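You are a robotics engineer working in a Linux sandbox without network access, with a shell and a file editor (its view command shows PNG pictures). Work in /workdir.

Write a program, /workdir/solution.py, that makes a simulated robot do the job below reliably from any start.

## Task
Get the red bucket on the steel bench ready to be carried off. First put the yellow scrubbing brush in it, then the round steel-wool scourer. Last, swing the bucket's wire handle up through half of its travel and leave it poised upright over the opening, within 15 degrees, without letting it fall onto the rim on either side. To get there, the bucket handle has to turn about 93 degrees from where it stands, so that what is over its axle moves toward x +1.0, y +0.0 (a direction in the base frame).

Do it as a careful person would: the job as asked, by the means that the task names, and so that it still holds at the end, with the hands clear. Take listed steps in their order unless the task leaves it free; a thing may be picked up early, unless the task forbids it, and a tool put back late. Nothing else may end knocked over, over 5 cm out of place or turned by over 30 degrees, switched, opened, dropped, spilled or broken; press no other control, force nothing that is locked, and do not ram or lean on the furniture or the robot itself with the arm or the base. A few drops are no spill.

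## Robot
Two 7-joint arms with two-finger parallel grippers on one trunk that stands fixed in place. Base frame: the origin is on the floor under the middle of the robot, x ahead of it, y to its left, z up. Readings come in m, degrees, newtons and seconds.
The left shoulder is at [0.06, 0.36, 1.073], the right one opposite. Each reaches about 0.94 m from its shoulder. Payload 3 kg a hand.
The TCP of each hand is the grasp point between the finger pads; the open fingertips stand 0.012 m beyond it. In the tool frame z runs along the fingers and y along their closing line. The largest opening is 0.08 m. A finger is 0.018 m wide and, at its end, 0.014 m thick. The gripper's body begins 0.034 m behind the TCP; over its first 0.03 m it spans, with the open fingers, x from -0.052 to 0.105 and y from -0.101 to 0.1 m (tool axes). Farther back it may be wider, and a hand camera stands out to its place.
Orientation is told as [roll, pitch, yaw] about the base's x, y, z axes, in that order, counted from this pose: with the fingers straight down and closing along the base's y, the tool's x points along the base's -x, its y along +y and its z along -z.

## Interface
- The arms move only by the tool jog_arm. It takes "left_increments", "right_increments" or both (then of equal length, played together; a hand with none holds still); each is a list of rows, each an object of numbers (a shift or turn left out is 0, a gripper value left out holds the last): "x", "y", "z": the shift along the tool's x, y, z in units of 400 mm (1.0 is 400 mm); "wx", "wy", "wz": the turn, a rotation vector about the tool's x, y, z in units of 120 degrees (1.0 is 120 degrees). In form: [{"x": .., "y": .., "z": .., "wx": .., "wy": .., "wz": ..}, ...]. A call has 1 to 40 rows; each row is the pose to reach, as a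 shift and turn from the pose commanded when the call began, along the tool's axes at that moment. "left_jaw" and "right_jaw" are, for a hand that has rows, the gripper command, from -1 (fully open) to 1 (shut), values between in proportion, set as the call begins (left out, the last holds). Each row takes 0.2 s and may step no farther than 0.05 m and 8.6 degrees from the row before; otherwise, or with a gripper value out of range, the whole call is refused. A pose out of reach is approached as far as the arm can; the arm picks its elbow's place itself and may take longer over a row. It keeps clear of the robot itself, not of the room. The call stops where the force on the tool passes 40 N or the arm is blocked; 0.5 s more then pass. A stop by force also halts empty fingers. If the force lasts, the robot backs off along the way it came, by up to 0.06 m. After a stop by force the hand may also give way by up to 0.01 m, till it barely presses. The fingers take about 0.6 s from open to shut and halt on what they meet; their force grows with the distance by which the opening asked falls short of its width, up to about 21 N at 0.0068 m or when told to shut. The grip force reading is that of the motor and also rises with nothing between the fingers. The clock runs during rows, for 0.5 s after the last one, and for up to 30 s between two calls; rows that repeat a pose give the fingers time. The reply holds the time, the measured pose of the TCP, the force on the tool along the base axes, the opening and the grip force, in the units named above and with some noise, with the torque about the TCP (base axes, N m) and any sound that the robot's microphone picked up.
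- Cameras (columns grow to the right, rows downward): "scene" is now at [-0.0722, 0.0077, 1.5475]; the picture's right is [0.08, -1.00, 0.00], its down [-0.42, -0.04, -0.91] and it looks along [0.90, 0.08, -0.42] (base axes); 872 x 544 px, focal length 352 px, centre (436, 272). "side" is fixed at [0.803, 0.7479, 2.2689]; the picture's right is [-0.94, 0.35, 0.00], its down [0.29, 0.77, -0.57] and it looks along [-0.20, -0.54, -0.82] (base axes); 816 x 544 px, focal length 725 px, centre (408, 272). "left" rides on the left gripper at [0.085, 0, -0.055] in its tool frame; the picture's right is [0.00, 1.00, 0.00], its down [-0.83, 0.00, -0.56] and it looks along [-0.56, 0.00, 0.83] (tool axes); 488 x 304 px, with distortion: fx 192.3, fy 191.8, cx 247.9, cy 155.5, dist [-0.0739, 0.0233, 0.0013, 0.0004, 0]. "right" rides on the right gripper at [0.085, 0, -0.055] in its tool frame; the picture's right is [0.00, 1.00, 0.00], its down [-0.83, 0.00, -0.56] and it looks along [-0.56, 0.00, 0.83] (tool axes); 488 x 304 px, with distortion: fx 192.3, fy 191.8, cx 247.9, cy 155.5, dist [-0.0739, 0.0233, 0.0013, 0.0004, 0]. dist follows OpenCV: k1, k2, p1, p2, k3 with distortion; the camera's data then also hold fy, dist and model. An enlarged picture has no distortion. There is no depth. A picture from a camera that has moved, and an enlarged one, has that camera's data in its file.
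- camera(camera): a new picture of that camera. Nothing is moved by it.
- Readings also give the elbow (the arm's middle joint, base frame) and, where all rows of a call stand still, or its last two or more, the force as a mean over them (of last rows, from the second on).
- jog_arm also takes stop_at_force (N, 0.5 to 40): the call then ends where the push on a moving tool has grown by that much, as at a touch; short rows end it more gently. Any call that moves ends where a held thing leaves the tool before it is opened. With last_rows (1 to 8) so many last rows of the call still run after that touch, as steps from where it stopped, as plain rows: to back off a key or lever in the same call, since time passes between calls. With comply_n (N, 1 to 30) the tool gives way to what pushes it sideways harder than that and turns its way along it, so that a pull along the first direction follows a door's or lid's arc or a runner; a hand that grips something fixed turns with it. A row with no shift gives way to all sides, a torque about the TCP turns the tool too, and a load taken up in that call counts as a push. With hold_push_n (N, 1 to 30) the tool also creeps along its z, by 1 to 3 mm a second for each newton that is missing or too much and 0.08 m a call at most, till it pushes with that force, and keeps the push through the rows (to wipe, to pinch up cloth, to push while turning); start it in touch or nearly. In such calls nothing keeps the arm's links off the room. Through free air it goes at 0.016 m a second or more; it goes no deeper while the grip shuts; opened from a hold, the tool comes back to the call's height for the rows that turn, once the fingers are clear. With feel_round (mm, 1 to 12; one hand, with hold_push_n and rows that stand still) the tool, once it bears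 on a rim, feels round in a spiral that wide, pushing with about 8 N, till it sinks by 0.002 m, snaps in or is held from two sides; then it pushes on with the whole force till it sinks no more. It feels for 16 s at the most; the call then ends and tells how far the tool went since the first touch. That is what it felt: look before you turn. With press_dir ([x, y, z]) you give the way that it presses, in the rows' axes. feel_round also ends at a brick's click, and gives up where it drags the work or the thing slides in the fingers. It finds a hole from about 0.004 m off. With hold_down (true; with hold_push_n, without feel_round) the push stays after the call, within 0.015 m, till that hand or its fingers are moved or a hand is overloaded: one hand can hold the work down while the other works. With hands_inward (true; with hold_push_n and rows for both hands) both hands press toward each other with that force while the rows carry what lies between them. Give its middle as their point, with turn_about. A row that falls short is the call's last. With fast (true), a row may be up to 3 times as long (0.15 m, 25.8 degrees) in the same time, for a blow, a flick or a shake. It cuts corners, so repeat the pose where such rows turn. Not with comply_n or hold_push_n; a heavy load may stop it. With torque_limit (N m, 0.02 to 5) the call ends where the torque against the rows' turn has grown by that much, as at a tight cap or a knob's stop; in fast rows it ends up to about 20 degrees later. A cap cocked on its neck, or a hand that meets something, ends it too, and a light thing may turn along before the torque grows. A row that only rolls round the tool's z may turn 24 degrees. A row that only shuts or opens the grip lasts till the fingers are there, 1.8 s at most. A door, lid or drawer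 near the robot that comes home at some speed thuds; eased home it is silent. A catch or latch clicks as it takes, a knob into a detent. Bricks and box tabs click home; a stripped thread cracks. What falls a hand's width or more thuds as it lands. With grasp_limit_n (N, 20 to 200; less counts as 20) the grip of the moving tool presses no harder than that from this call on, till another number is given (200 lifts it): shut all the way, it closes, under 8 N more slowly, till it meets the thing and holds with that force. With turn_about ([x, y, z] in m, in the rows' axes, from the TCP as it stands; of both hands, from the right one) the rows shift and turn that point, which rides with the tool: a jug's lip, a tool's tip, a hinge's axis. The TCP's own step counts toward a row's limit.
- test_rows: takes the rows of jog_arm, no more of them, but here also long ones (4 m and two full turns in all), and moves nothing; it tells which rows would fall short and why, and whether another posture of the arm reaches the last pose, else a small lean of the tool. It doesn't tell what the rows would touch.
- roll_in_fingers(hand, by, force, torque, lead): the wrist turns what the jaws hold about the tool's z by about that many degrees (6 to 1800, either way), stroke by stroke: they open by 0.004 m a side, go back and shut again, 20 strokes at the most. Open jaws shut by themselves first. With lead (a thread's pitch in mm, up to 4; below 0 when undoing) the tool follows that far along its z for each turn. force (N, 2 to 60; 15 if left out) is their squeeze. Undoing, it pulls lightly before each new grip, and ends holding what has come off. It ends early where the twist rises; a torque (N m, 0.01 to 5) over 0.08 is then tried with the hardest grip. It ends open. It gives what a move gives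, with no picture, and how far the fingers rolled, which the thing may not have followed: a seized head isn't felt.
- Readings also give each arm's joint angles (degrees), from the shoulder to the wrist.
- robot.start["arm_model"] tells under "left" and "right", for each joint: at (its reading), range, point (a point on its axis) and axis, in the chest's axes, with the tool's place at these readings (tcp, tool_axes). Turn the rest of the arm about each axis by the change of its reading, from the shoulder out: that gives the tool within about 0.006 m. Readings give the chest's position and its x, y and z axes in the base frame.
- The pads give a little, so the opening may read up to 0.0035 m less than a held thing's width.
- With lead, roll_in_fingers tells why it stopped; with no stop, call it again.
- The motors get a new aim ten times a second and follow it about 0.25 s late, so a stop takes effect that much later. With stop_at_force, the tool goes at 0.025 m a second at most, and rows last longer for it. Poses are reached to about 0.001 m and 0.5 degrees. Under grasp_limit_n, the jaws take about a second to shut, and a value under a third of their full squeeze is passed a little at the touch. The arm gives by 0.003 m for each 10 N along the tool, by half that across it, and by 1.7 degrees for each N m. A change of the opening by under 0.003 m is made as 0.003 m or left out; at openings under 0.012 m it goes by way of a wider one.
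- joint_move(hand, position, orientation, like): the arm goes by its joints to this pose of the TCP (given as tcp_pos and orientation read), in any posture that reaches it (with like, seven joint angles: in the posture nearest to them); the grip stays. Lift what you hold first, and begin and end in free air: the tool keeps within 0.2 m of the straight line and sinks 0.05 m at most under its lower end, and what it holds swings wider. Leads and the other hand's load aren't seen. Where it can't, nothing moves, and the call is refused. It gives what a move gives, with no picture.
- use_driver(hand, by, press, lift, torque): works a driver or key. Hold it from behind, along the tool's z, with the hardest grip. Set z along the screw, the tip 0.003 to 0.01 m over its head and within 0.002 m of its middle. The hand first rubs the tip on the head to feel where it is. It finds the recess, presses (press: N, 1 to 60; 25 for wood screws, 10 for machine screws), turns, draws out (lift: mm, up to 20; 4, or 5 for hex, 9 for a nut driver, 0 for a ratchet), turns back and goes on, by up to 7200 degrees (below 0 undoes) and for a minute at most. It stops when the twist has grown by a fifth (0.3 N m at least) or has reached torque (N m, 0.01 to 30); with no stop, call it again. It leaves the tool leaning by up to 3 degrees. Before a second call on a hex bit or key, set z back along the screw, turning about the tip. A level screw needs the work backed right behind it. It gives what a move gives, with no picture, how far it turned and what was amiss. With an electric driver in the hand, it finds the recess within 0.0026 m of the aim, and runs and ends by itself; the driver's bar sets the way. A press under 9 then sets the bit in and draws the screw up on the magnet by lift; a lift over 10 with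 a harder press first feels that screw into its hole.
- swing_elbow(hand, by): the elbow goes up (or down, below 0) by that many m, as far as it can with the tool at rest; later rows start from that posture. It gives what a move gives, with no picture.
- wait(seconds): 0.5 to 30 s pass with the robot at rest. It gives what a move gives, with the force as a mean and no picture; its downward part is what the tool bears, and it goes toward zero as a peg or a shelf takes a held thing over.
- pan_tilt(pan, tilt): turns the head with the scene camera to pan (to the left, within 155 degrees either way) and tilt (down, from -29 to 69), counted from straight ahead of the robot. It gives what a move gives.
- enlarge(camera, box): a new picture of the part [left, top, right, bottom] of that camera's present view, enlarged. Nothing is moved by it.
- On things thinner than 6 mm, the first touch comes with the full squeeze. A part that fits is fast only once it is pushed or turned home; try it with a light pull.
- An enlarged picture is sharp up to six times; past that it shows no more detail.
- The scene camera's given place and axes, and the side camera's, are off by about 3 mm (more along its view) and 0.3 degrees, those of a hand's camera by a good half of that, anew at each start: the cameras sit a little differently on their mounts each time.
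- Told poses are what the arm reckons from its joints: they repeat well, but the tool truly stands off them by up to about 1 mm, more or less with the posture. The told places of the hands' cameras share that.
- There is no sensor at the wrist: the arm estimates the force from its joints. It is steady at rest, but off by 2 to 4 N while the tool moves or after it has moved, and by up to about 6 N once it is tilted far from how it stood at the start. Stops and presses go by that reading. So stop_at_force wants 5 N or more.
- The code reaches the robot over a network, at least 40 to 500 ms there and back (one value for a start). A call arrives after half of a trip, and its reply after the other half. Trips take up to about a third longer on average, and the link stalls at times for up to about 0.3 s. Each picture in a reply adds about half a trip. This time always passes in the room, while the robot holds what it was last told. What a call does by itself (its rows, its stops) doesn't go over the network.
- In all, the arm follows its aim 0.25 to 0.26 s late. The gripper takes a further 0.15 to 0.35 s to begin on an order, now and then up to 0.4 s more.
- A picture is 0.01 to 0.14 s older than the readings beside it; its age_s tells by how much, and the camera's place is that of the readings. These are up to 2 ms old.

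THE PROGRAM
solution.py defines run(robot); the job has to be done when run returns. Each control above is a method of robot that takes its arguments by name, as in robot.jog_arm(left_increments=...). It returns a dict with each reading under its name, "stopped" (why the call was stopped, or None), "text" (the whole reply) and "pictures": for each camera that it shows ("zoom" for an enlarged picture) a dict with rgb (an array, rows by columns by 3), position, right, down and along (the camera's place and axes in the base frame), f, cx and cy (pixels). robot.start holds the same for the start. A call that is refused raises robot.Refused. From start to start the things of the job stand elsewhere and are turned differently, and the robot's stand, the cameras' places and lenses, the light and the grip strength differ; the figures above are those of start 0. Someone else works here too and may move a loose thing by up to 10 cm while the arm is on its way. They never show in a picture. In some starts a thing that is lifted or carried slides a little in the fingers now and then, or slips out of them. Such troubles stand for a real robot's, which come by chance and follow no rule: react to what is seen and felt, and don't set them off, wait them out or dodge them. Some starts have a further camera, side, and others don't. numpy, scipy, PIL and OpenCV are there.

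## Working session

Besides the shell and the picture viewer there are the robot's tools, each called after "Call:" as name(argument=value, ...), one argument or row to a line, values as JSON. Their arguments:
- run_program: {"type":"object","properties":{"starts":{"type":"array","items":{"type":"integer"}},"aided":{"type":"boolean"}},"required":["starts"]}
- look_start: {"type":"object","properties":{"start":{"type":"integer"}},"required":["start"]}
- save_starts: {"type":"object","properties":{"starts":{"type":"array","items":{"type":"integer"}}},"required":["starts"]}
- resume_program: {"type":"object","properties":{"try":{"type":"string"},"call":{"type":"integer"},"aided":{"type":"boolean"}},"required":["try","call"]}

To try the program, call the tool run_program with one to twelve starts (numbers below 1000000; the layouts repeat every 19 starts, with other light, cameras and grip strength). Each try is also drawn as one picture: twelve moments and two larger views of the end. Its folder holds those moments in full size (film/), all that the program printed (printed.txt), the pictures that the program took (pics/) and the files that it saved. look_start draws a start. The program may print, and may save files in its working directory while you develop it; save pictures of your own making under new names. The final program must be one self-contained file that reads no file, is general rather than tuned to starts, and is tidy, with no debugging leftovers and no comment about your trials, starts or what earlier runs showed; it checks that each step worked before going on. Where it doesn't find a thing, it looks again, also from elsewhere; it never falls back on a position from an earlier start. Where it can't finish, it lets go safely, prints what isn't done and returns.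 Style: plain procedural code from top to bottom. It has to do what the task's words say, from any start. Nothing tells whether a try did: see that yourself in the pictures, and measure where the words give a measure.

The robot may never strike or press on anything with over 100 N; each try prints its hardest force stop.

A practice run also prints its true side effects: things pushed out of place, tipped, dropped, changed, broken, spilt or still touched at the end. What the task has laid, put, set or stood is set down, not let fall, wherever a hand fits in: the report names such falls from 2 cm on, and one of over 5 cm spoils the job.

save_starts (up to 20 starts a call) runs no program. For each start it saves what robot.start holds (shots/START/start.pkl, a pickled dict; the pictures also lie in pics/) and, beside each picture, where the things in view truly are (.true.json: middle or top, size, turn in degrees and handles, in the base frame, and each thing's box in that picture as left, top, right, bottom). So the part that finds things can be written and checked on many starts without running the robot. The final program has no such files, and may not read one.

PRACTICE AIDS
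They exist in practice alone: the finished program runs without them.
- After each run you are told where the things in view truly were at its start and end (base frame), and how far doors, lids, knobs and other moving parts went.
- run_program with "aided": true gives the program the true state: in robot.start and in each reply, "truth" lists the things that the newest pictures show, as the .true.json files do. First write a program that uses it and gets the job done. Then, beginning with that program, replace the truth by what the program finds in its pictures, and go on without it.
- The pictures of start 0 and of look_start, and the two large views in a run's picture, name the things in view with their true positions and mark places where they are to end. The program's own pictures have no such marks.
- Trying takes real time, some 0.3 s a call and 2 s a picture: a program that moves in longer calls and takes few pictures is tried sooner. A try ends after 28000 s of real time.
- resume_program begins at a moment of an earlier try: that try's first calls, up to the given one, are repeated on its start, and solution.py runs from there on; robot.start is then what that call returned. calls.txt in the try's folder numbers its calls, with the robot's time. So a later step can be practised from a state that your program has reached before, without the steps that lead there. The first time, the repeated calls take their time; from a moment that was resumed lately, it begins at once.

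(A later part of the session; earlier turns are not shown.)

```bash
cd /workdir; ls dev runs | head -100; wc -l dev/p*.py; cat dev/build.sh; cat dev/z_drop.py; cat dev/pv.py; cat dev/lib.py
```

```text
dev:
a1.py
bak1
base.py
build.sh
e1.py
e2.py
e3.py
kin.py
lib.py
mont.py
p1_head.py
p2_plan.py
p3_move.py
p4_see.py
p5_find.py
p6_job.py
pv.py
sheet.py
t_dbg.py
t_plan.py
tools.py
undefined.py
z_drop.py
z_log.py

runs:
002_start0
003_start0
004_start0
005_start0
006_start1
006_start10
006_start3
006_start6
006_start7
006_start8
007_start2
007_start4
008_start11
008_start12
008_start13
008_start4
008_start5
008_start9
009_start14
009_start15
009_start16
009_start17
009_start18
009_start19
009_start20
009_start22
009_start25
009_start26
009_start27
009_start29
010_start27
011_start20
011_start27
011_start30
011_start31
011_start32
011_start33
011_start34
011_start35
011_start36
011_start37
011_start39
011_start48
012_start39
013_start40
013_start41
013_start42
013_start43
013_start44
013_start45
013_start46
013_start47
014_start49
  195 dev/p1_head.py
  237 dev/p2_plan.py
   95 dev/p3_move.py
  139 dev/p4_see.py
  179 dev/p5_find.py
  297 dev/p6_job.py
    8 dev/pv.py
 1150 total
#!/bin/sh
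# build.sh [final|drop]: joins the parts into solution.py; without "final" the logging wrapper is appended
cd /workdir/dev
cat p1_head.py p2_plan.py p3_move.py p4_see.py p5_find.py p6_job.py > ../solution.py
[ "$1" = final ] || cat z_log.py >> ../solution.py
[ "$1" = drop ] && cat z_drop.py >> ../solution.py
python -m py_compile ../solution.py && python undefined.py
rm -rf ../__pycache__

# ---- staged drops (dev only): the wrapper opens the jaws to rehearse the recovery
_STAGED = {}
_pick_up = pick_up; _hop = hop
def _let_fall(job, hand):
    _say('>>>> STAGED DROP'); open_jaws(job, hand, 0.08); job['robot'].wait(seconds=1.5); shut_jaws(job, hand)
def _mode(job):
    return int(abs(job['robot'].start['left_tcp_pos'][0] * 1e4) + abs(job['robot'].start['right_tcp_pos'][1] * 1e4)) % 4
def pick_up(job, name, thing):
    held = _pick_up(job, name, thing)
    if held and name not in _STAGED:
        _STAGED[name] = 1; hand = held['hand']; m = _mode(job); _say('>>>> mode', m)
        p, a = pose_of(job, hand)
        if m in (0, 1) and name == BRUSH:
            a2 = a @ turn((1, 0, 0), 1.0 * (1 if m else -1))
            glide(job, hand, [p - (0, 0, 0.1)], [a2]); _let_fall(job, hand); glide(job, hand, [p], [a])
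        elif m in (0, 2):
            _let_fall(job, hand)
        else:
            b = job['bucket']['foot']; f = 0.3 if m == 1 else 0.5
            glide(job, hand, [p + f * np.r_[(b - p)[:2], 0]], [a @ turn(unit((1, 1, 0)), 0.3)]); _let_fall(job, hand)
    return held
# pv.py out cols w run:id run:id ...  -> sheet of logged views
exec(open('/workdir/dev/lib.py').read())
out,cols,w=sys.argv[1],int(sys.argv[2]),int(sys.argv[3]); it=[]; C={}
for a in sys.argv[4:]:
    run_,ids=a.split(':')
    L=C.setdefault(run_,pickle.load(open('/workdir/runs/%s/log.pkl'%run_,'rb')))
    for i in ids.split(','): e=L[int(i)]; it.append((run_+' '+e[0]+' '+e[1],e[2]['rgb']))
sheet(it,out,cols,w)
import sys,pickle,json,time,glob,re
from PIL import Image, ImageDraw
for f in ('p1_head','p2_plan','p3_move','p4_see','p5_find','p6_job'):
    try: src=open(f'/workdir/dev/{f}.py').read()
    except FileNotFoundError: continue
    exec(compile(src,f,'exec'))
np.set_printoptions(precision=4,suppress=True,linewidth=200)
def logs(pat,dirs=None):
    for d in dirs or sorted(glob.glob('/workdir/runs/*/log.pkl')):
        d=d.replace('/log.pkl','')
        for e in pickle.load(open(d+'/log.pkl','rb')):
            if re.search(pat,e[0]+' '+e[1]): yield (d.split('/')[-1]+' '+e[0]+' '+e[1],e[2],e[3],e[4])
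def shots(cams=('scene',)):
    for d in sorted(glob.glob('/workdir/shots/*'),key=lambda d:int(d.split('/')[-1])):
        s=pickle.load(open(d+'/start.pkl','rb')); T={}
        for f in glob.glob(d+'/pics/*.true.json'): T.update({t['name']:t for t in json.load(open(f))['things']})
        for c in cams: yield (d.split('/')[-1]+' '+c,s['pictures'][c],T,s)
def sheet(items,out,cols=5,w=380):
    h=int(w*0.624); W=Image.new('RGB',(cols*w,h*((len(items)+cols-1)//cols)))
    for k,(n,a) in enumerate(items):
        im=Image.fromarray(np.clip(a,0,255).astype(np.uint8)).resize((w,h),Image.LANCZOS); ImageDraw.Draw(im).text((3,3),n,fill=(0,255,0)); W.paste(im,((k%cols)*w,(k//cols)*h))
    W.save(out)
def edge(im,mask,col):
    cs,_=cv2.findContours(mask.astype(np.uint8),cv2.RETR_LIST,cv2.CHAIN_APPROX_NONE); cv2.drawContours(im,cs,-1,col,1)

def own_mask(view,balls):
    m=np.zeros(view['rgb'].shape[:2],np.uint8)
    d=(balls[:,:3]-view['position'])@view['axes'][2]
    balls=balls[d>balls[:,3]+0.01]
    S=unit(np.vstack([ring(np.cos(e),np.sin(e),8) for e in np.radians([-45,0,45])]+[[UP,-UP]]))
    return drawn(view,[b[:3]+b[3]*S for b in balls])
def prep(n,p,r):
    v=prepared(p); cam=n.split()[-1]
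    v['own']=np.zeros(v['rgb'].shape[:2],bool)
    if cam in('left','right'):
        job={'reading':r}; pos,ax=pose_of(job,cam)
        b=hand_balls(r[cam+'_width'])[-6:].copy(); b[:,3]+=0.003
        v['own']=own_mask(v,placed(b,pos,ax))
    return v
```

```bash
cd /workdir; cat dev/p1_head.py dev/p4_see.py
```

```text
"""Put the brush and then the scourer into the bucket, and stand the bucket's handle upright."""
import warnings

import cv2
import numpy as np
from scipy.ndimage import map_coordinates
from scipy.optimize import least_squares
from scipy.spatial.transform import Rotation as Rot

BRUSH, SCOURER = "the brush", "the scourer"
HANDS = ("left", "right")

# Sizes of the things, in metres and radians. Heights count from the bench top.
RIM_HEIGHT = 0.265
RIM_RADIUS = 0.138
PIVOT_HEIGHT = 0.245
BAIL_RADIUS = 0.146
GRIP_RADIUS = 0.0105
BRUSH_RESTS = ((0.0, 0.042), (1.85, 0.026), (-1.85, 0.026))  # its roll, and the height of its middle
SCOURER_RADIUS = 0.036
SCOURER_HEIGHT = 0.035
CLUTTER_HEIGHT = 0.1

# The robot. The hand camera's place and its right, down and along are in the tool frame.
JAW_SPAN = 0.08
FINGER_BALLS = 6
CAMERA_PLACE = np.array([0.085, 0.0, -0.055])
CAMERA_AXES = np.array([[0.0, 1.0, 0.0], [-0.83, 0.0, -0.56], [-0.56, 0.0, 0.83]])
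PARKED = np.radians([-20.0, -25, 0, 105, 0, 90, -20])

LEAST_MATCH = {BRUSH: 0.3, SCOURER: 0.6}
LEAST_MATCH_IN_BUCKET = 0.25
GREATEST_FAULT = 0.025
SWING_OPENING = 0.07
STANDOFF = 0.06
TRAVEL_HEIGHT = 0.27
UPRIGHT_WITHIN = np.radians(7)
NO_BALLS = np.zeros((0, 4))
UP = np.array([0.0, 0.0, 1.0])
FINGERS_DOWN = np.diag([-1.0, 1.0, -1.0])


# ---------------------------------------------------------------- geometry

def unit(v):
    v = np.asarray(v, float)
    return v / np.linalg.norm(v, axis=-1, keepdims=True)


def level(angle):
    """The level unit vector that points at this angle from x."""
    return np.stack([np.cos(angle), np.sin(angle), 0 * angle], -1)


def turn(axis, angle):
    """Rotation matrices about one unit axis, by an angle or an array of angles."""
    x, y, z = axis
    cross = np.array([[0, -z, y], [z, 0, -x], [-y, x, 0]])
    angle = np.asarray(angle, float)[..., None, None]
    return np.eye(3) + np.sin(angle) * cross + (1 - np.cos(angle)) * (cross @ cross)


def attitude(heading, ahead, aside, yaw=0.0):
    """Tool axes: fingers down and turned by yaw, then leaning ahead and aside of the heading.

    With no yaw, the fingers close squarely on a level bar that lies along the heading.
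    """
    return (turn(UP, heading) @ turn((1, 0, 0), aside) @ turn((0, -1, 0), ahead)
            @ turn(UP, yaw) @ FINGERS_DOWN)


def ball_line(a, b, radius_a, radius_b, count):
    """Balls (x, y, z, radius) along a line."""
    return np.c_[np.linspace(a, b, count), np.linspace(radius_a, radius_b, count)]


def placed(balls, position, axes):
    return np.c_[balls[:, :3] @ axes.T + position, balls[:, 3]]


# ---------------------------------------------------------------- the arms

def hand_balls(opening):
    """The gripper, its camera and its fingers as balls in the tool frame; the pads come last."""
    balls = [[x * (1.0 if abs(y) > 0.06 else 1.6), y, z, 0.011] for x in (-0.011, 0.011)
             for y in np.linspace(-0.092, 0.092, 11) for z in (-0.045, -0.063, -0.081, -0.099)]
    balls += [[0, y, -0.122, 0.024] for y in np.linspace(-0.085, 0.085, 8)]
    balls += [[0, y, -0.145, 0.024] for y in (-0.08, -0.055, 0.055, 0.08)]
    balls += [[0.084, 0, -0.055, 0.024], [0.06, 0, -0.075, 0.012], [0.04, 0, -0.09, 0.012]]
    balls += [[-0.041, y, z, 0.013] for y in (-0.01, 0.01) for z in (-0.055, -0.075)]
    for out, z, radius in ((0.014, -0.022, 0.012), (0.009, -0.008, 0.01), (0.007, 0.004, 0.008)):
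        balls += [[0, side * (opening / 2 + out), z, radius] for side in (-1, 1)]
    return np.array(balls)


def arm_of(start, hand):
    """Joint axes and link balls of one arm in the base frame, at the model's own posture."""
    model = start["arm_model"][hand]
    chest, axes = np.array(start["chest position"]), np.array(start["chest axes"])
    point, axis = np.array(model["point"]) @ axes + chest, unit(np.array(model["axis"]) @ axes)
    tcp = np.array(model["tcp"]) @ axes + chest
    tool = Rot.from_matrix((np.array(model["tool_axes"]) @ axes).T).as_matrix()
    side = 1.0 if hand == "right" else -1.0
    elbow, wrist = point[3], point[4]
    fore, inner, back = side * axis[4], side * axis[5], -tool[:, 2]
    links = [
        (2, ball_line(point[0], point[2], 0.085, 0.07, 6)),
        (3, ball_line(elbow - 0.045 * axis[3], elbow + 0.045 * axis[3], 0.07, 0.07, 3)),
        (3, ball_line(wrist - 0.39 * fore, wrist - 0.22 * fore, 0.064, 0.059, 7)),
        (4, ball_line(wrist - 0.2 * fore + 0.01 * inner, wrist + 0.065 * inner, 0.056, 0.05, 10)),
        (4, ball_line(wrist - 0.16 * fore + 0.06 * inner, wrist + 0.085 * inner, 0.04, 0.05, 8)),
        (5, ball_line(wrist - 0.008 * inner, wrist + 0.04 * inner, 0.051, 0.052, 4)),
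        (5, ball_line(wrist, tcp + 0.207 * back, 0.05, 0.048, 5)),
        (5, ball_line(tcp + 0.14 * back, tcp + 0.25 * back, 0.046, 0.05, 6)),
    ]
    return {"side": side, "at": np.radians(model["at"]), "limits": np.radians(model["range"]),
            "point": point, "axis": axis, "tcp": tcp, "tool": tool, "links": links}


def pose_of(job, hand):
    reading = job["reading"]
    turned = Rot.from_euler("xyz", reading[hand + "_orientation"], degrees=True).as_matrix()
    return np.array(reading[hand + "_tcp_pos"]), turned @ FINGERS_DOWN


def posture_of(job, hand):
    return np.radians(job["reading"][hand + "_joint angles"])


def opening_of(job, hand):
    return job["reading"][hand + "_width"]


def chain(arm, q):
    """For each joint and posture, the turn and shift of its link from the model's own posture."""
    axes, shift = np.eye(3)[None], np.zeros(3)
    turns, shifts = [], []
    for j in range(7):
        own = turn(arm["axis"][j], q[:, j] - arm["at"][j])
        shift = shift + (axes @ (arm["point"][j] - own @ arm["point"][j])[..., None])[..., 0]
        axes = axes @ own
        turns.append(axes)
        shifts.append(shift)
    return np.array(turns), np.array(shifts)


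def tool_pose(arm, q):
    turns, shifts = chain(arm, q)
    return turns[6] @ arm["tcp"] + shifts[6], turns[6] @ arm["tool"]


def arm_balls(arm, q, tool_balls):
    """Centres (posture, ball, xyz) and radii of the whole arm; the tool's balls come last."""
    turns, shifts = chain(arm, q)
    parts = arm["links"] + [(6, placed(tool_balls, arm["tcp"], arm["tool"]))]
    centres = [balls[:, :3] @ turns[j].transpose(0, 2, 1) + shifts[j][:, None] for j, balls in parts]
    return np.concatenate(centres, 1), np.concatenate([balls[:, 3] for _, balls in parts])


def solve(arm, positions, axes, q, steps, swivel=None):
    """The postures that least motion leads to from q, and how far they miss their poses.

    swivel, if given, is how far the elbow's axis is to be tipped out of the level.
    """
    for step in range(steps + 1):
        turns, shifts = chain(arm, q)
        tcp, tool = turns[6] @ arm["tcp"] + shifts[6], turns[6] @ arm["tool"]
        miss = np.c_[positions - tcp, 0.3 * Rot.from_matrix(axes @ tool.transpose(0, 2, 1)).as_rotvec()]
        if step == steps:
            return q, np.linalg.norm(miss, axis=1)
        spins = np.einsum("jnab,jb->nja", turns, arm["axis"])
        points = np.einsum("jnab,jb->nja", turns, arm["point"]) + shifts.transpose(1, 0, 2)
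        effect = np.concatenate([np.cross(spins, tcp[:, None] - points), 0.3 * spins], 2)
        if swivel is not None:
            tipping = np.cross(spins, spins[:, 3:4])[:, :, 2:] * (np.arange(7) < 3)[:, None]
            effect = np.concatenate([effect, 0.2 * arm["side"] * tipping], 2)
            miss = np.c_[miss, 0.2 * (swivel - arm["side"] * spins[:, 3, 2])]
        square = effect.transpose(0, 2, 1) @ effect + 2e-5 * np.eye(effect.shape[2])
        change = (effect @ np.linalg.solve(square, miss[..., None]))[..., 0]
        q = q + change * np.minimum(1, 0.5 / (np.abs(change).max(1, keepdims=True) + 1e-9))
        q[:, 3] = np.maximum(q[:, 3], np.radians(31))


def postures_for(arm, positions, axes, swivel):
    """Elbow-up postures for these poses."""
    reach = positions - arm["point"][0]
    q = np.tile(np.radians([0.0, 30, 0, 85, 0, 70, 0]), (len(positions), 1))
    q[:, 0] = arm["side"] * np.arctan2(reach[:, 1], reach[:, 0])
    rest = tool_pose(arm, q)[1].transpose(0, 2, 1) @ axes
    q[:, 6] = arm["side"] * np.arctan2(rest[:, 1, 0] - rest[:, 0, 1], rest[:, 0, 0] + rest[:, 1, 1])
    q = solve(arm, positions, axes, q, 9, swivel)[0]
    middle = arm["limits"].mean(1)
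    return (q - middle + np.pi) % (2 * np.pi) - np.pi + middle


# ---------------------------------------------------------------- pictures

def prepared(picture, cast=None):
    """The picture with its camera's matrices, and its colours freed of the camera's cast."""
    rgb = cv2.GaussianBlur(picture["rgb"].astype(np.float32), (0, 0), 0.7) + 1
    if cast is None:
        pixels = rgb[::3, ::3].reshape(-1, 3)
        grey = pixels[(pixels.min(1) > 0.8 * pixels.max(1)) & (pixels.max(1) > 60) & (pixels.max(1) < 235)]
        cast = np.median(grey / grey.mean(1, keepdims=True), 0) if len(grey) > 0.1 * len(pixels) else 1
    lens = np.array([[picture["f"], 0, picture["cx"] - 0.5],
                     [0, picture.get("fy") or picture["f"], picture["cy"] - 0.5], [0, 0, 1]])
    dist = picture.get("dist")
    return {"rgb": rgb / cast, "cast": cast, "own": np.zeros(rgb.shape[:2], bool), "lens": lens,
            "dist": np.zeros(5) if dist is None else np.array(dist, float),
            "position": np.array(picture["position"], float),
            "axes": np.array([picture["right"], picture["down"], picture["along"]], float)}


def pixels_of(view, points):
    """Where points show in the picture; those far out of view are put outside it."""
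    local = (points - view["position"]) @ view["axes"].T
    x, y = (local[..., k] / np.maximum(local[..., 2], 1e-3) for k in (0, 1))
    k1, k2, p1, p2, k3 = view["dist"]
    square = np.minimum(x * x + y * y, 4.0)
    radial = 1 + square * (k1 + square * (k2 + square * k3))
    x, y = (x * radial + 2 * p1 * x * y + p2 * (square + 2 * x * x),
            y * radial + p1 * (square + 2 * y * y) + 2 * p2 * x * y)
    return np.clip(np.stack([x, y], -1) * np.diag(view["lens"])[:2] + view["lens"][:2, 2], -5000, 5000)


def rays_of(view, pixels):
    flat = cv2.undistortPoints(np.array(pixels, float).reshape(-1, 1, 2), view["lens"], view["dist"])[:, 0]
    return unit(np.c_[flat, np.ones(len(flat))] @ view["axes"])


def middle_ray(view, blob):
    return rays_of(view, np.argwhere(blob).mean(0)[::-1])[0]


def values_at(view, images, points):
    """Each image's values where these points show; nan outside the picture and on the robot's own fingers."""
    column, row = np.moveaxis(pixels_of(view, points), -1, 0)
    return [map_coordinates(np.where(view["own"], np.nan, image), [row, column], order=1, cval=np.nan)
            for image in images]


def red_mask(view):
    red, green, blue = np.moveaxis(view["rgb"], -1, 0)
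    return ((green + blue < 1.15 * red) & (np.abs(green - blue) < 0.17 * (red - np.minimum(green, blue)) + 2)
            & (red > 25))


def yellow_mask(view):
    red, green, blue = np.moveaxis(view["rgb"], -1, 0)
    return (green - blue > 0.24 * green + 3) & (green - blue > 0.42 * (red - blue)) & (green < 1.06 * red)


def blobs_of(mask, least):
    """The mask's larger patches, the largest first."""
    mask = cv2.morphologyEx(mask.astype(np.uint8), cv2.MORPH_OPEN, np.ones((3, 3), np.uint8))
    joined = cv2.dilate(mask, np.ones((5, 5), np.uint8))
    count, labels = cv2.connectedComponents(joined)
    areas = np.bincount(labels[mask > 0], minlength=count)
    return [(labels == k) & (mask > 0) for k in np.argsort(-areas)[:6] if areas[k] >= least]


def outline_of(view, blob, bulging=False):
    """Rays along a patch's edges, but for those at the picture's border and at the fingers.

    Of a bulging body, edges deep within its hull are left out too: they belong to what is in front of it.
    """
    blob = cv2.morphologyEx(blob.astype(np.uint8), cv2.MORPH_CLOSE, np.ones((3, 3), np.uint8))
    unused = np.pad(view["own"][3:-3, 3:-3], 3, constant_values=True)
    if bulging:
        hull = cv2.fillConvexPoly(np.zeros_like(blob), cv2.convexHull(cv2.findNonZero(blob)), 1)
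        unused |= cv2.distanceTransform(hull, cv2.DIST_L2, 3) > 6
    doubled = cv2.resize(blob, None, fx=2, fy=2, interpolation=cv2.INTER_NEAREST)
    pixels = np.vstack(cv2.findContours(doubled, cv2.RETR_LIST, cv2.CHAIN_APPROX_NONE)[0])[:, 0]
    pixels = pixels[~unused[pixels[:, 1] // 2, pixels[:, 0] // 2]]
    return rays_of(view, pixels[::len(pixels) // 200 + 1] / 2 - 0.25) if len(pixels) > 20 else np.zeros((0, 3))


def outline_misses(view, rays, parts):
    """By how far each ray passes outside (+) or through (-) a body made of convex parts."""
    misses = []
    for points in parts:
        offset = points - view["position"]
        along = unit(offset.mean(0))
        across = unit(np.cross(along, (0.3, 0.9, 0.1)))
        flat = offset @ np.c_[across, np.cross(along, across)] / np.maximum(offset @ along, 1e-3)[:, None]
        corners = offset[cv2.convexHull(flat.astype(np.float32), returnPoints=False)[:, 0]]
        normals = unit(np.cross(corners, np.roll(corners, -1, 0)) + 1e-15)
        normals *= -np.sign(normals @ along)[:, None]
        misses.append((rays @ normals.T * np.linalg.norm(corners, axis=1)).max(1))
    return np.min(misses, 0)


def fit_outlines(sights, parts_of, first, hold, scales):
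    """The values at which a body's outline runs along the seen ones, given as (view, rays), and the misfit.

    hold tells how strongly each value is kept at its first guess. Rays that miss by far have no say;
    the misfit, from 0 to 1, is about their share.
    """
    def residuals(change, scale):
        parts = parts_of(first + change)
        miss = np.concatenate([outline_misses(view, rays, parts) for view, rays in sights]) / scale
        return np.r_[miss / np.sqrt(1 + miss ** 2), hold * change]

    change = np.zeros(len(first))
    for scale in scales:
        fit = least_squares(residuals, change, args=(scale,), x_scale=scale, max_nfev=12, ftol=1e-3)
        change = fit.x
    return first + change, np.mean(fit.fun[:-len(first)] ** 2)


def drawn(view, parts):
    """The pixels that a body made of convex parts covers."""
    mask = np.zeros(view["rgb"].shape[:2], np.uint8)
    for points in parts:
        cv2.fillConvexPoly(mask, cv2.convexHull(np.rint(pixels_of(view, points)).astype(np.int32)), 1)
    return mask > 0


def ring(radius, height, count=48):
    return radius * level(np.arange(count) * 2 * np.pi / count) + height * UP


def globe(radii):
    """Points on an ellipsoid with these half axes."""
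    rises = np.radians([-70, -35, 0, 35, 70])
    return np.array(radii) * np.vstack([ring(np.cos(rise), np.sin(rise), 12) for rise in rises])


def grid_round(middle, radius, step):
    """Level spots, a step apart, that fill a circle."""
    x, y = (v.ravel() for v in np.meshgrid(*[np.arange(-radius, radius + step / 2, step)] * 2))
    return middle + np.c_[x, y, np.zeros(x.size)][np.hypot(x, y) <= radius]
```

```bash
cd /workdir; cat dev/p5_find.py
```

```text
# ---------------------------------------------------------------- recognising the things

def bucket_parts(foot):
    lip = np.vstack([ring(RIM_RADIUS + 0.001, RIM_HEIGHT - 0.01), ring(RIM_RADIUS - 0.001, RIM_HEIGHT - 0.001)])
    wall = np.vstack([ring(0.101, 0.002), ring(0.128, RIM_HEIGHT - 0.015)])
    return [foot + lip, foot + wall]


def spot_bucket(view):
    """The foot of the bucket from a picture that shows all of it, or None."""
    fits = []
    for blob in blobs_of(red_mask(view), 800)[:3]:
        rays = outline_of(view, blob, bulging=True)
        if len(rays) > 50:
            distance = view["lens"][0, 0] * np.sqrt(0.085 / blob.sum())
            first = view["position"] + distance * middle_ray(view, blob) - 0.55 * RIM_HEIGHT * UP
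            fits.append(fit_outlines([(view, rays)], bucket_parts, first, 0, (0.05, 0.015, 0.004)))
    foot, misfit = min(fits, key=lambda fit: fit[1], default=(None, 1))
    return foot if misfit < 0.35 else None


def fit_bucket(views, near, height_free=False):
    """The foot of the bucket, about where it was, from pictures that may show it only in part, or None."""
    sights = []
    for view in views:
        expected = drawn(view, bucket_parts(near))
        blobs = [blob for blob in blobs_of(red_mask(view), 800) if expected[blob].mean() > 0.3]
        rays = outline_of(view, np.any(blobs, 0), bulging=True) if blobs else []
        if len(rays) > 50:
            sights.append((view, rays))
    if not sights:
        return None
    hold, scales = np.array([1, 1, 1 if height_free else 1e4]), (0.015, 0.004 * len(sights) ** 0.7)
    fits = [fit_outlines(sights, bucket_parts, first, hold, scales)
            for first in np.vstack([near, near + ring(0.03, 0, 5), near + ring(0.08, 0, 9)])]
    foot, misfit = min(fits, key=lambda fit: fit[1] + 0.15 * (np.linalg.norm(fit[0] - near) > 0.015))
    return foot if misfit < 0.55 else None


def grip_scores(view, foot, facings, bails):
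    """How much a white bar shows at the place of the handle's grip, for each facing and angle."""
    middle = grip_point({"foot": foot, "facing": facings}, bails)
    axis = level(facings + np.pi / 2)
    along = middle + np.multiply.outer([-0.056, -0.037, -0.02, 0, 0.02, 0.037, 0.056], axis)
    sideways = GRIP_RADIUS * unit(np.cross(axis, along - view["position"]))
    points = along + np.multiply.outer([-1.6, -0.6, 0.6, 1.6], sideways)
    white = values_at(view, [np.log(view["rgb"].min(2) + 20)], points)[0]
    steps = np.vstack([white[1, 1:-1] - white[0, 1:-1], white[2, 1:-1] - white[3, 1:-1],
                       white[1:3, 1] - white[1:3, 0], white[1:3, -2] - white[1:3, -1]])
    return np.nan_to_num(np.tanh(steps / 0.2)).mean(0)


def fit_handle(view, foot, facings, bails):
    """The handle's facing and angle, among those given, that the picture bears out, or None."""
    facings, bails = (x.ravel() for x in np.meshgrid(facings, bails))
    scores = grip_scores(view, foot, facings, bails)
    best = np.argmax(scores)
    near = (np.abs(facings - facings[best]) < 0.15) & (np.abs(bails - bails[best]) < 0.15)
    facing, bail = np.average([facings, bails], 1, np.exp((scores - scores[best]) / 0.03) * near)
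    return {"facing": facing, "bail": bail} if scores[best] > 0.6 else None


def axes_of(thing):
    return turn(UP, thing["yaw"]) @ turn((1, 0, 0), thing["roll"])


def brush_parts():
    """The brush's yellow body as convex parts round its middle; its pointed nose is toward x."""
    edge = ((-0.079, 0.014), (-0.071, 0.022), (0.036, 0.03), (0.06, 0.023), (0.08, 0.003))
    arch = ((-0.0644, -0.002), (-0.0634, 0.0206), (-0.053, 0.034), (0.035, 0.034), (0.0486, 0.018), (0.0506, -0.002))
    plate = np.array([(x, side * y, z) for x, y in edge for side in (-1, 1) for z in (-0.0166, -0.006)])
    knots = [(x, 0, z) + globe((0.0114, 0.0134, 0.0105)) for x, z in arch]
    return [plate] + [np.vstack(ends) for ends in zip(knots, knots[1:])]


def brush_fits(view, near, within):
    """The ways in which the brush may stand or lie on the level of a place, within that reach of it."""
    parts, hold, fits = brush_parts(), np.array([0, 0, 1e3, 0]), []

    def parts_at(values):
        axes = axes_of({"yaw": values[3] / 0.08, "roll": roll})
        return [points @ axes.T + values[:3] for points in parts]

    for blob in blobs_of(yellow_mask(view), 40):
        ray, rays = middle_ray(view, blob), outline_of(view, blob)
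        distance = (near[2] + 0.045 - view["position"][2]) / min(ray[2], -0.05)
        middle = view["position"] + distance * ray
        area = blob.sum() * (distance / view["lens"][0, 0]) ** 2
        if len(rays) < 20 or not 0.002 < area < 0.04 or np.linalg.norm((middle - near)[:2]) > within:
            continue
        for roll, height in BRUSH_RESTS:
            rough = [fit_outlines([(view, rays[::3])], parts_at, np.r_[middle[:2], near[2] + height, 0.08 * yaw],
                                  hold, [0.012]) for yaw in np.arange(8) * np.pi / 4]
            for first, _ in sorted(rough, key=lambda fit: fit[1])[:3]:
                values, misfit = fit_outlines([(view, rays)], parts_at, first, hold, (0.006, 0.003))
                covered = drawn(view, parts_at(values)) & ~view["own"]
                match = (covered & blob).sum() / (covered | blob).sum() - 0.5 * misfit - 0.03 * abs(roll)
                fits.append({"middle": values[:3], "yaw": values[3] / 0.08, "roll": roll, "match": match})
    return fits


def scourer_scores(view, spots):
    """How much each spot shows a grey patch of the scourer's shape, rougher and darker than what is round it.

    The score is nan where too little of the patch is in view.
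    """
    bright = np.log(view["rgb"].max(2) + 8)
    rough = np.log(np.sqrt(np.abs(cv2.cornerMinEigenVal(bright, 5))) + 0.008)
    colour = np.ptp(view["rgb"], axis=2) / (view["rgb"].max(2) + 15)
    radii = np.array([SCOURER_RADIUS, SCOURER_RADIUS, 0.6 * SCOURER_HEIGHT])
    sight = unit((spots - view["position"]) / radii)
    across = unit(np.cross(sight, (0.7, 0.7, 0.01)))
    rim = (ring(1, 0, 16)[:, :2] @ np.stack([across, np.cross(sight, across)], 1)) * radii
    blur = 3.5 * np.linalg.norm(spots - view["position"], axis=1) / view["lens"][0, 0] / SCOURER_RADIUS
    inner = spots[:, None] + np.multiply.outer([0.55, 0.72, 0.9], rim)
    outer = spots[:, None] + (np.array([1.06, 1.2])[:, None] + blur)[..., None, None] * rim
    bright_in, rough_in, colour_in = values_at(view, [bright, rough, colour], inner)
    bright_out, rough_out, colour_out = values_at(view, [bright, rough, colour], outer)
    spokes = (np.clip(np.sort(rough_in, 0)[:2].mean(0) - rough_out.mean(0), -0.5, 1.5)
              + np.clip(bright_out.mean(0) - bright_in.mean(0), -0.4, 0.3)
              - 2 * np.maximum(colour_in.mean(0) - np.maximum(0.25, 0.7 * colour_out.mean(0)), 0))
    count = np.isfinite(spokes).sum(1)
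    return np.where(count >= 6, np.nansum(spokes, 1) / np.maximum(count, 11), np.nan)


def fit_scourer(views, near, within, bucket):
    """The spot on the level of a place, within that reach of it, that most looks like the scourer.

    Each spot is judged by all the pictures in which the bucket does not hide it.
    """
    def scores_of(spots):
        scores = np.array([scourer_scores(view, spots) for view in views])
        for view, row in zip(views, scores):
            sight_lines = np.linspace(spots, view["position"], 60)
            row[gaps(sight_lines, 0.008, bucket, False)[1].min(0) < 0] = np.nan
        return np.nansum(scores, 0) / np.maximum(np.isfinite(scores).sum(0), 1.2 if len(views) > 1 else 1)

    spots = grid_round(near + SCOURER_HEIGHT / 2 * UP, within, 0.008)
    spots = grid_round(spots[np.argmax(scores_of(spots))], 0.012, 0.001)
    scores = scores_of(spots)
    middle = np.average(spots, 0, np.exp((scores - scores.max()) / 0.03))
    return {"middle": middle, "yaw": 0.0, "roll": 0.0, "match": scores.max() / 1.8}


def best_match(things):
    return max(filter(None, things), key=lambda thing: thing["match"], default=None)


def recognise(name, views, near, within, bucket, least):
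    """The brush or the scourer on the level of a place and within that reach of it, or None.

    It has to match the pictures by more than least; a match of 1 is perfect.
    """
    if name == SCOURER:
        fits = [fit_scourer(views, near, within, bucket)]
    else:
        fits = [fit for view in views for fit in brush_fits(view, near, within)]
    return best_match(fit for fit in fits if fit["match"] > least)


def brush_handle_balls():
    return ball_line((-0.05, 0, 0.033), (0.04, 0, 0.033), 0.012, 0.012, 7)


def grasp_of(name, thing):
    """Where and how to take a thing, and its bulk as balls."""
    if name == SCOURER:
        balls = np.c_[ring(SCOURER_RADIUS - SCOURER_HEIGHT / 2, 0, 6), np.full(6, SCOURER_HEIGHT / 2)]
        point, bar, opening = (0, 0, 0.003), None, JAW_SPAN
    else:
        balls = np.vstack([ball_line((-0.07, y, z), (0.07, y, z), 0.013, 0.013, 6)
                           for y in (-0.019, 0.019) for z in (-0.029, -0.012)] + [brush_handle_balls()])
        point, bar, opening = (-0.004, 0, 0.033), thing["yaw"], 0.052
        if thing["roll"]:  # on its side, it is taken across plate and bristles
            point, opening = (-0.004, 0.014 * np.sign(thing["roll"]), -0.024), 0.064
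    return {"point": thing["middle"] + axes_of(thing) @ point, "bar": bar, "opening": opening,
            "balls": placed(balls, thing["middle"], axes_of(thing))}
```

```bash
cd /workdir; cat dev/p6_job.py
```

```text
# ---------------------------------------------------------------- looking

def with_fingers_marked(job, view, camera):
    if camera in HANDS:
        fingers = placed(hand_balls(opening_of(job, camera))[-FINGER_BALLS:], *pose_of(job, camera))
        view["own"] = drawn(view, [ball[:3] + globe(ball[3] + 0.003) for ball in fingers])
    return view


def look(job, camera):
    view = prepared(job["robot"].camera(camera=camera)["pictures"][camera])
    return with_fingers_marked(job, view, camera)


def look_closer(job, camera, view, points):
    """An enlarged picture of the part of a camera's present view that shows these points."""
    pixels, size = pixels_of(view, points), np.array(view["rgb"].shape[1::-1])
    half = size * np.clip((np.ptp(pixels, axis=0) / size).max() * 0.55, 0.1, 0.5)
    middle = np.clip((pixels.min(0) + pixels.max(0)) / 2, half, size - half)
    box = np.rint(np.r_[middle - half, middle + half]).astype(int).tolist()
    zoom = prepared(job["robot"].enlarge(camera=camera, box=box)["pictures"]["zoom"], view["cast"])
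    return with_fingers_marked(job, zoom, camera)


def look_down(job, hand, target):
    """A picture from a hand that has gone to look down on a place, with the other one parked."""
    park(job, [other_than(hand)])
    travel(job, hand, plan_look(job, hand, target)["q"][0])
    return look(job, hand)


def round_bucket(foot):
    return foot + np.vstack([ring(0.16, 0), ring(0.16, PIVOT_HEIGHT + BAIL_RADIUS + 0.02)])


def survey_bucket(job):
    """Find the bucket, the bench top under it and its handle, turning the head if need be. Tells whether it did."""
    for pan in (None, 0, 30, -30):
        if pan is not None:
            job["robot"].pan_tilt(pan=pan, tilt=30)
        scene = look(job, "scene")
        rough = spot_bucket(scene)
        if rough is None:
            continue
        zoom = look_closer(job, "scene", scene, round_bucket(rough))
        foot = fit_bucket([zoom, look(job, "left"), look(job, "right")], rough, height_free=True)
        if foot is None:
            continue
        in_scene, in_zoom = fit_bucket([scene], foot), fit_bucket([zoom], foot, height_free=True)
        if in_scene is None or in_zoom is None:
            continue
        handle = fit_handle(zoom, in_zoom, np.radians(np.arange(0, 360, 1.5)), np.radians(np.arange(0, 97)))
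        if handle:
            job["bucket"] = dict(handle, foot=foot, in_scene=in_scene)
            return True
    return False


def bucket_has_moved(job):
    """Follow the bucket with the head's camera. Tells whether it has changed its place."""
    bucket, scene = job["bucket"], look(job, "scene")
    seen = fit_bucket([scene], bucket["in_scene"])
    if seen is None or np.linalg.norm(seen - bucket["in_scene"]) < 0.008:
        return False
    bucket.update(foot=bucket["foot"] + seen - bucket["in_scene"], in_scene=seen)
    bucket.update(fit_handle(scene, seen, bucket["facing"] + np.arange(-0.8, 0.8, 0.02), bucket["bail"]) or {})
    return True


def refine_bucket(job, view):
    """Correct the bucket's place by a hand's picture from close by."""
    bucket = job["bucket"]
    foot = fit_bucket([view], bucket["foot"])
    if foot is not None and np.linalg.norm(foot - bucket["foot"]) < 0.015:
        bucket["foot"] = (bucket["foot"] + 2 * foot) / 3


def find_on_bench(job, name):
    """Look for a thing from the head and the parked hands, then from above on either side of the bucket."""
    park(job)
    bucket_has_moved(job)
    bucket = job["bucket"]

    def beside_bucket(views, place, within):
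        thing = recognise(name, views, place, within, bucket, LEAST_MATCH[name])
        return thing if thing and np.linalg.norm((thing["middle"] - bucket["foot"])[:2]) > 0.11 else None

    places = {"left": bucket["foot"] + (0, 0.3, 0), "right": bucket["foot"] - (0, 0.3, 0)}
    return (beside_bucket([look(job, camera) for camera in ("scene",) + HANDS], bucket["foot"], 0.75)
            or best_match(beside_bucket([look_down(job, hand, place)], place, 0.35) for hand, place in places.items()))


def find_in_bucket(job, name, hand):
    """Look into the bucket from above. Gives the thing as it lies on the floor or on what is in there, or None."""
    bucket = job["bucket"]
    view = look_down(job, hand, bucket["foot"])
    refine_bucket(job, view)
    zoom = look_closer(job, hand, view, bucket["foot"] + np.vstack([ring(0.11, 0), ring(0.12, 0.1)]))
    return best_match(recognise(name, [zoom], bucket["foot"] + height * UP, 0.09, bucket, LEAST_MATCH_IN_BUCKET)
                      for height in (0.004, 0.04, 0.085))


def measure_handle(job, view, bails):
    """Bring the handle's facing and angle up to date from a hand's picture. Tells whether the grip was seen."""
    bucket = job["bucket"]
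    refine_bucket(job, view)
    handle = fit_handle(view, bucket["foot"], bucket["facing"] + np.arange(-0.2, 0.2, 0.01), bails)
    bucket.update(handle or {})
    return handle is not None


def check_handle(job, hand):
    """Measure the handle's angle, take the hand away and see that it stays. Tells whether the angle is known."""
    bucket, any_angle = job["bucket"], np.radians(np.arange(-96, 97))
    bucket["bail"] = 0.0
    measured = measure_handle(job, look(job, hand), any_angle)
    park(job, [hand])
    if measured:
        zoom = look_closer(job, "scene", look(job, "scene"), round_bucket(bucket["foot"]))
        foot = fit_bucket([zoom], bucket["foot"], height_free=True)
        nearby = np.arange(-0.14, 0.14, 0.01)
        if foot is not None and fit_handle(zoom, foot, bucket["facing"] + nearby, bucket["bail"] + nearby):
            return True
    bucket["bail"] = 0.0
    measured = measure_handle(job, look_down(job, hand, grip_point(bucket, 0) - 0.06 * UP), any_angle)
    park(job, [hand])
    return measured


# ---------------------------------------------------------------- the steps of the job

def holds(job, hand):
    return 0.012 < opening_of(job, hand) < 0.062


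def approach(job, name, thing, track, blocked):
    """Go down a grasping track, looking at the thing at each stage and following small errors.

    Gives the thing as last seen, or None, and whether the fingers now stand round it.
    """
    hand, bucket = track["hand"], job["bucket"]
    for stage, tolerance in ((slice(1, 7), 0.007), (slice(7, 9), 0.01), (None, 0.012)):
        view, place = look(job, hand), np.r_[thing["middle"][:2], bucket["foot"][2]]
        seen = recognise(name, [view], place, 0.16, bucket, LEAST_MATCH[name] * (1 if stage else 0.6))
        if seen is None:
            return None, False
        shift, sight = seen["middle"] - thing["middle"], unit(seen["middle"] - view["position"])
        sure_shift = shift - (shift @ sight) * sight
        turned = abs(np.sin(seen["yaw"] - thing["yaw"])) > 0.15 or seen["roll"] != thing["roll"]
        if turned or np.linalg.norm(sure_shift) > tolerance or np.linalg.norm(shift) > 0.035:
            return seen, False
        if stage is None:
            return thing, True
        sure_shift[2] = 0
        track["positions"] += sure_shift
        thing = dict(seen, middle=thing["middle"] + sure_shift)
        if not glide(job, hand, track["positions"][stage], track["axes"][stage], guard=8):
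            blocked.append(track["axes"][-1])
            return thing, False


def pick_up(job, name, thing):
    """Take a thing off the bench and lift it. Gives the track that was used, with the load, or None."""
    blocked = []
    for _ in range(8):
        grasp = grasp_of(name, thing)
        hand = min(HANDS, key=lambda hand: np.linalg.norm(from_shoulder(job, hand, grasp["point"])))
        track = plan_grasp(job, hand, grasp, blocked)
        if track["fault"] > 0.002:
            track = min(track, plan_grasp(job, other_than(hand), grasp, blocked), key=lambda track: track["price"])
        if track["fault"] > GREATEST_FAULT:
            return None
        hand = track["hand"]
        park(job, [other_than(hand)])
        open_jaws(job, hand, grasp["opening"])
        if not travel(job, hand, track["q"][0]):
            blocked.append(track["axes"][-1])
            continue
        if bucket_has_moved(job):
            continue
        thing, in_place = approach(job, name, thing, track, blocked)
        if in_place:
            shut_jaws(job, hand)
            position, axes = pose_of(job, hand)
            load = placed(grasp_of(name, thing)["balls"], -position @ axes, axes.T)
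            if holds(job, hand):
                retreat(job, track)
            if holds(job, hand):
                return dict(track, opening=grasp["opening"], load=load)
            open_jaws(job, hand, grasp["opening"])
            thing = None
        retreat(job, track)
        if thing is None:
            return None
    return None


def lower_into_bucket(job, held):
    """Carry the held thing as deep into the bucket as the arm can and let go. Tells whether it left the hand there."""
    hand = held["hand"]
    for _ in range(4):
        track = plan_lowering(job, hand, held["load"])
        arrived = travel(job, hand, track["q"][0], held["load"])
        if not holds(job, hand):
            return False
        if bucket_has_moved(job) or not arrived:
            continue
        arrived = glide(job, hand, track["positions"][1:], track["axes"][1:], guard=7)
        moved = bucket_has_moved(job)
        x, y, z = (placed(held["load"], *pose_of(job, hand))[:, :3] - job["bucket"]["foot"]).T
        inside = np.hypot(x, y).max() < RIM_RADIUS - 0.02 and (z.max() < RIM_HEIGHT or (arrived and not moved))
        if inside:
            open_jaws(job, hand, held["opening"])
        retreat(job, track)
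        if inside or not holds(job, hand):
            return inside
    put_back(job, held)
    return False


def put_back(job, held):
    """Set the held thing down where it was taken from."""
    hand = held["hand"]
    travel(job, hand, held["q"][0], held["load"])
    glide(job, hand, held["positions"], held["axes"], guard=7)
    open_jaws(job, hand, held["opening"])
    retreat(job, held)


def stow(job, name):
    """Put one thing into the bucket, starting afresh whenever it gets away. Tells whether it is in."""
    let_go_inside = False
    for attempt in range(8):
        hand, thing = HANDS[attempt % 2], find_on_bench(job, name)
        if thing:
            held = pick_up(job, name, thing)
            if held is None:
                continue
            hand, let_go_inside = held["hand"], lower_into_bucket(job, held)
            open_jaws(job, hand, JAW_SPAN)
        inside = find_in_bucket(job, name, hand)
        if inside and name == BRUSH:
            job["ridge"] = placed(brush_handle_balls(), inside["middle"] - job["bucket"]["foot"], axes_of(inside))
        if inside or (let_go_inside and not thing):
            return True
    return False


def swing(job, track):
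    """Run a swinging track from its first pose; if the hand is held up, draw it straight back."""
    hand = track["hand"]
    if glide(job, hand, track["positions"][1:-2], track["axes"][1:-2], 0.01, guard=15):
        glide(job, hand, track["positions"][-2:], track["axes"][-2:], 0.01)
    else:
        position, axes = pose_of(job, hand)
        glide(job, hand, [position - 0.07 * axes[:, 2]], [axes], 0.01)


def raise_handle(job):
    """Carry the handle up on a finger and leave it upright. Tells whether it stands so with the hands clear."""
    bucket = job["bucket"]
    for _ in range(6):
        bucket_has_moved(job)
        track = min((plan_swing(job, hand) for hand in HANDS), key=lambda track: track["price"])
        if track["fault"] > GREATEST_FAULT:
            return False
        hand, planned = track["hand"], dict(bucket)
        park(job, [other_than(hand)])
        open_jaws(job, hand, SWING_OPENING)
        if not travel(job, hand, track["q"][0]) or bucket_has_moved(job):
            continue
        if measure_handle(job, look(job, hand), bucket["bail"] + np.arange(-0.3, 0.3, 0.01)):
            if np.linalg.norm(grip_point(bucket, bucket["bail"]) - grip_point(planned, planned["bail"])) > 0.012:
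                continue
            swing(job, dict(track, positions=track["positions"] + bucket["foot"] - planned["foot"]))
            job["robot"].wait(seconds=2)
        if check_handle(job, hand) and abs(bucket["bail"]) < UPRIGHT_WITHIN:
            return True
    return False


def run(robot):
    job = {"robot": robot, "reading": robot.start, "bucket": None, "ridge": NO_BALLS,
           "arms": {hand: arm_of(robot.start, hand) for hand in HANDS}}
    left_to_do = ["put the brush in the bucket", "put the scourer in the bucket", "stand the handle upright"]
    park(job)
    if survey_bucket(job) and stow(job, BRUSH):
        left_to_do.pop(0)
        if stow(job, SCOURER):
            left_to_do.pop(0)
            if raise_handle(job):
                left_to_do.pop(0)
    park(job)
    if left_to_do:
        print("Not done: " + "; ".join(left_to_do) + ".")
    else:
        print("The brush and the scourer are in the bucket, and its handle stands upright.")
```

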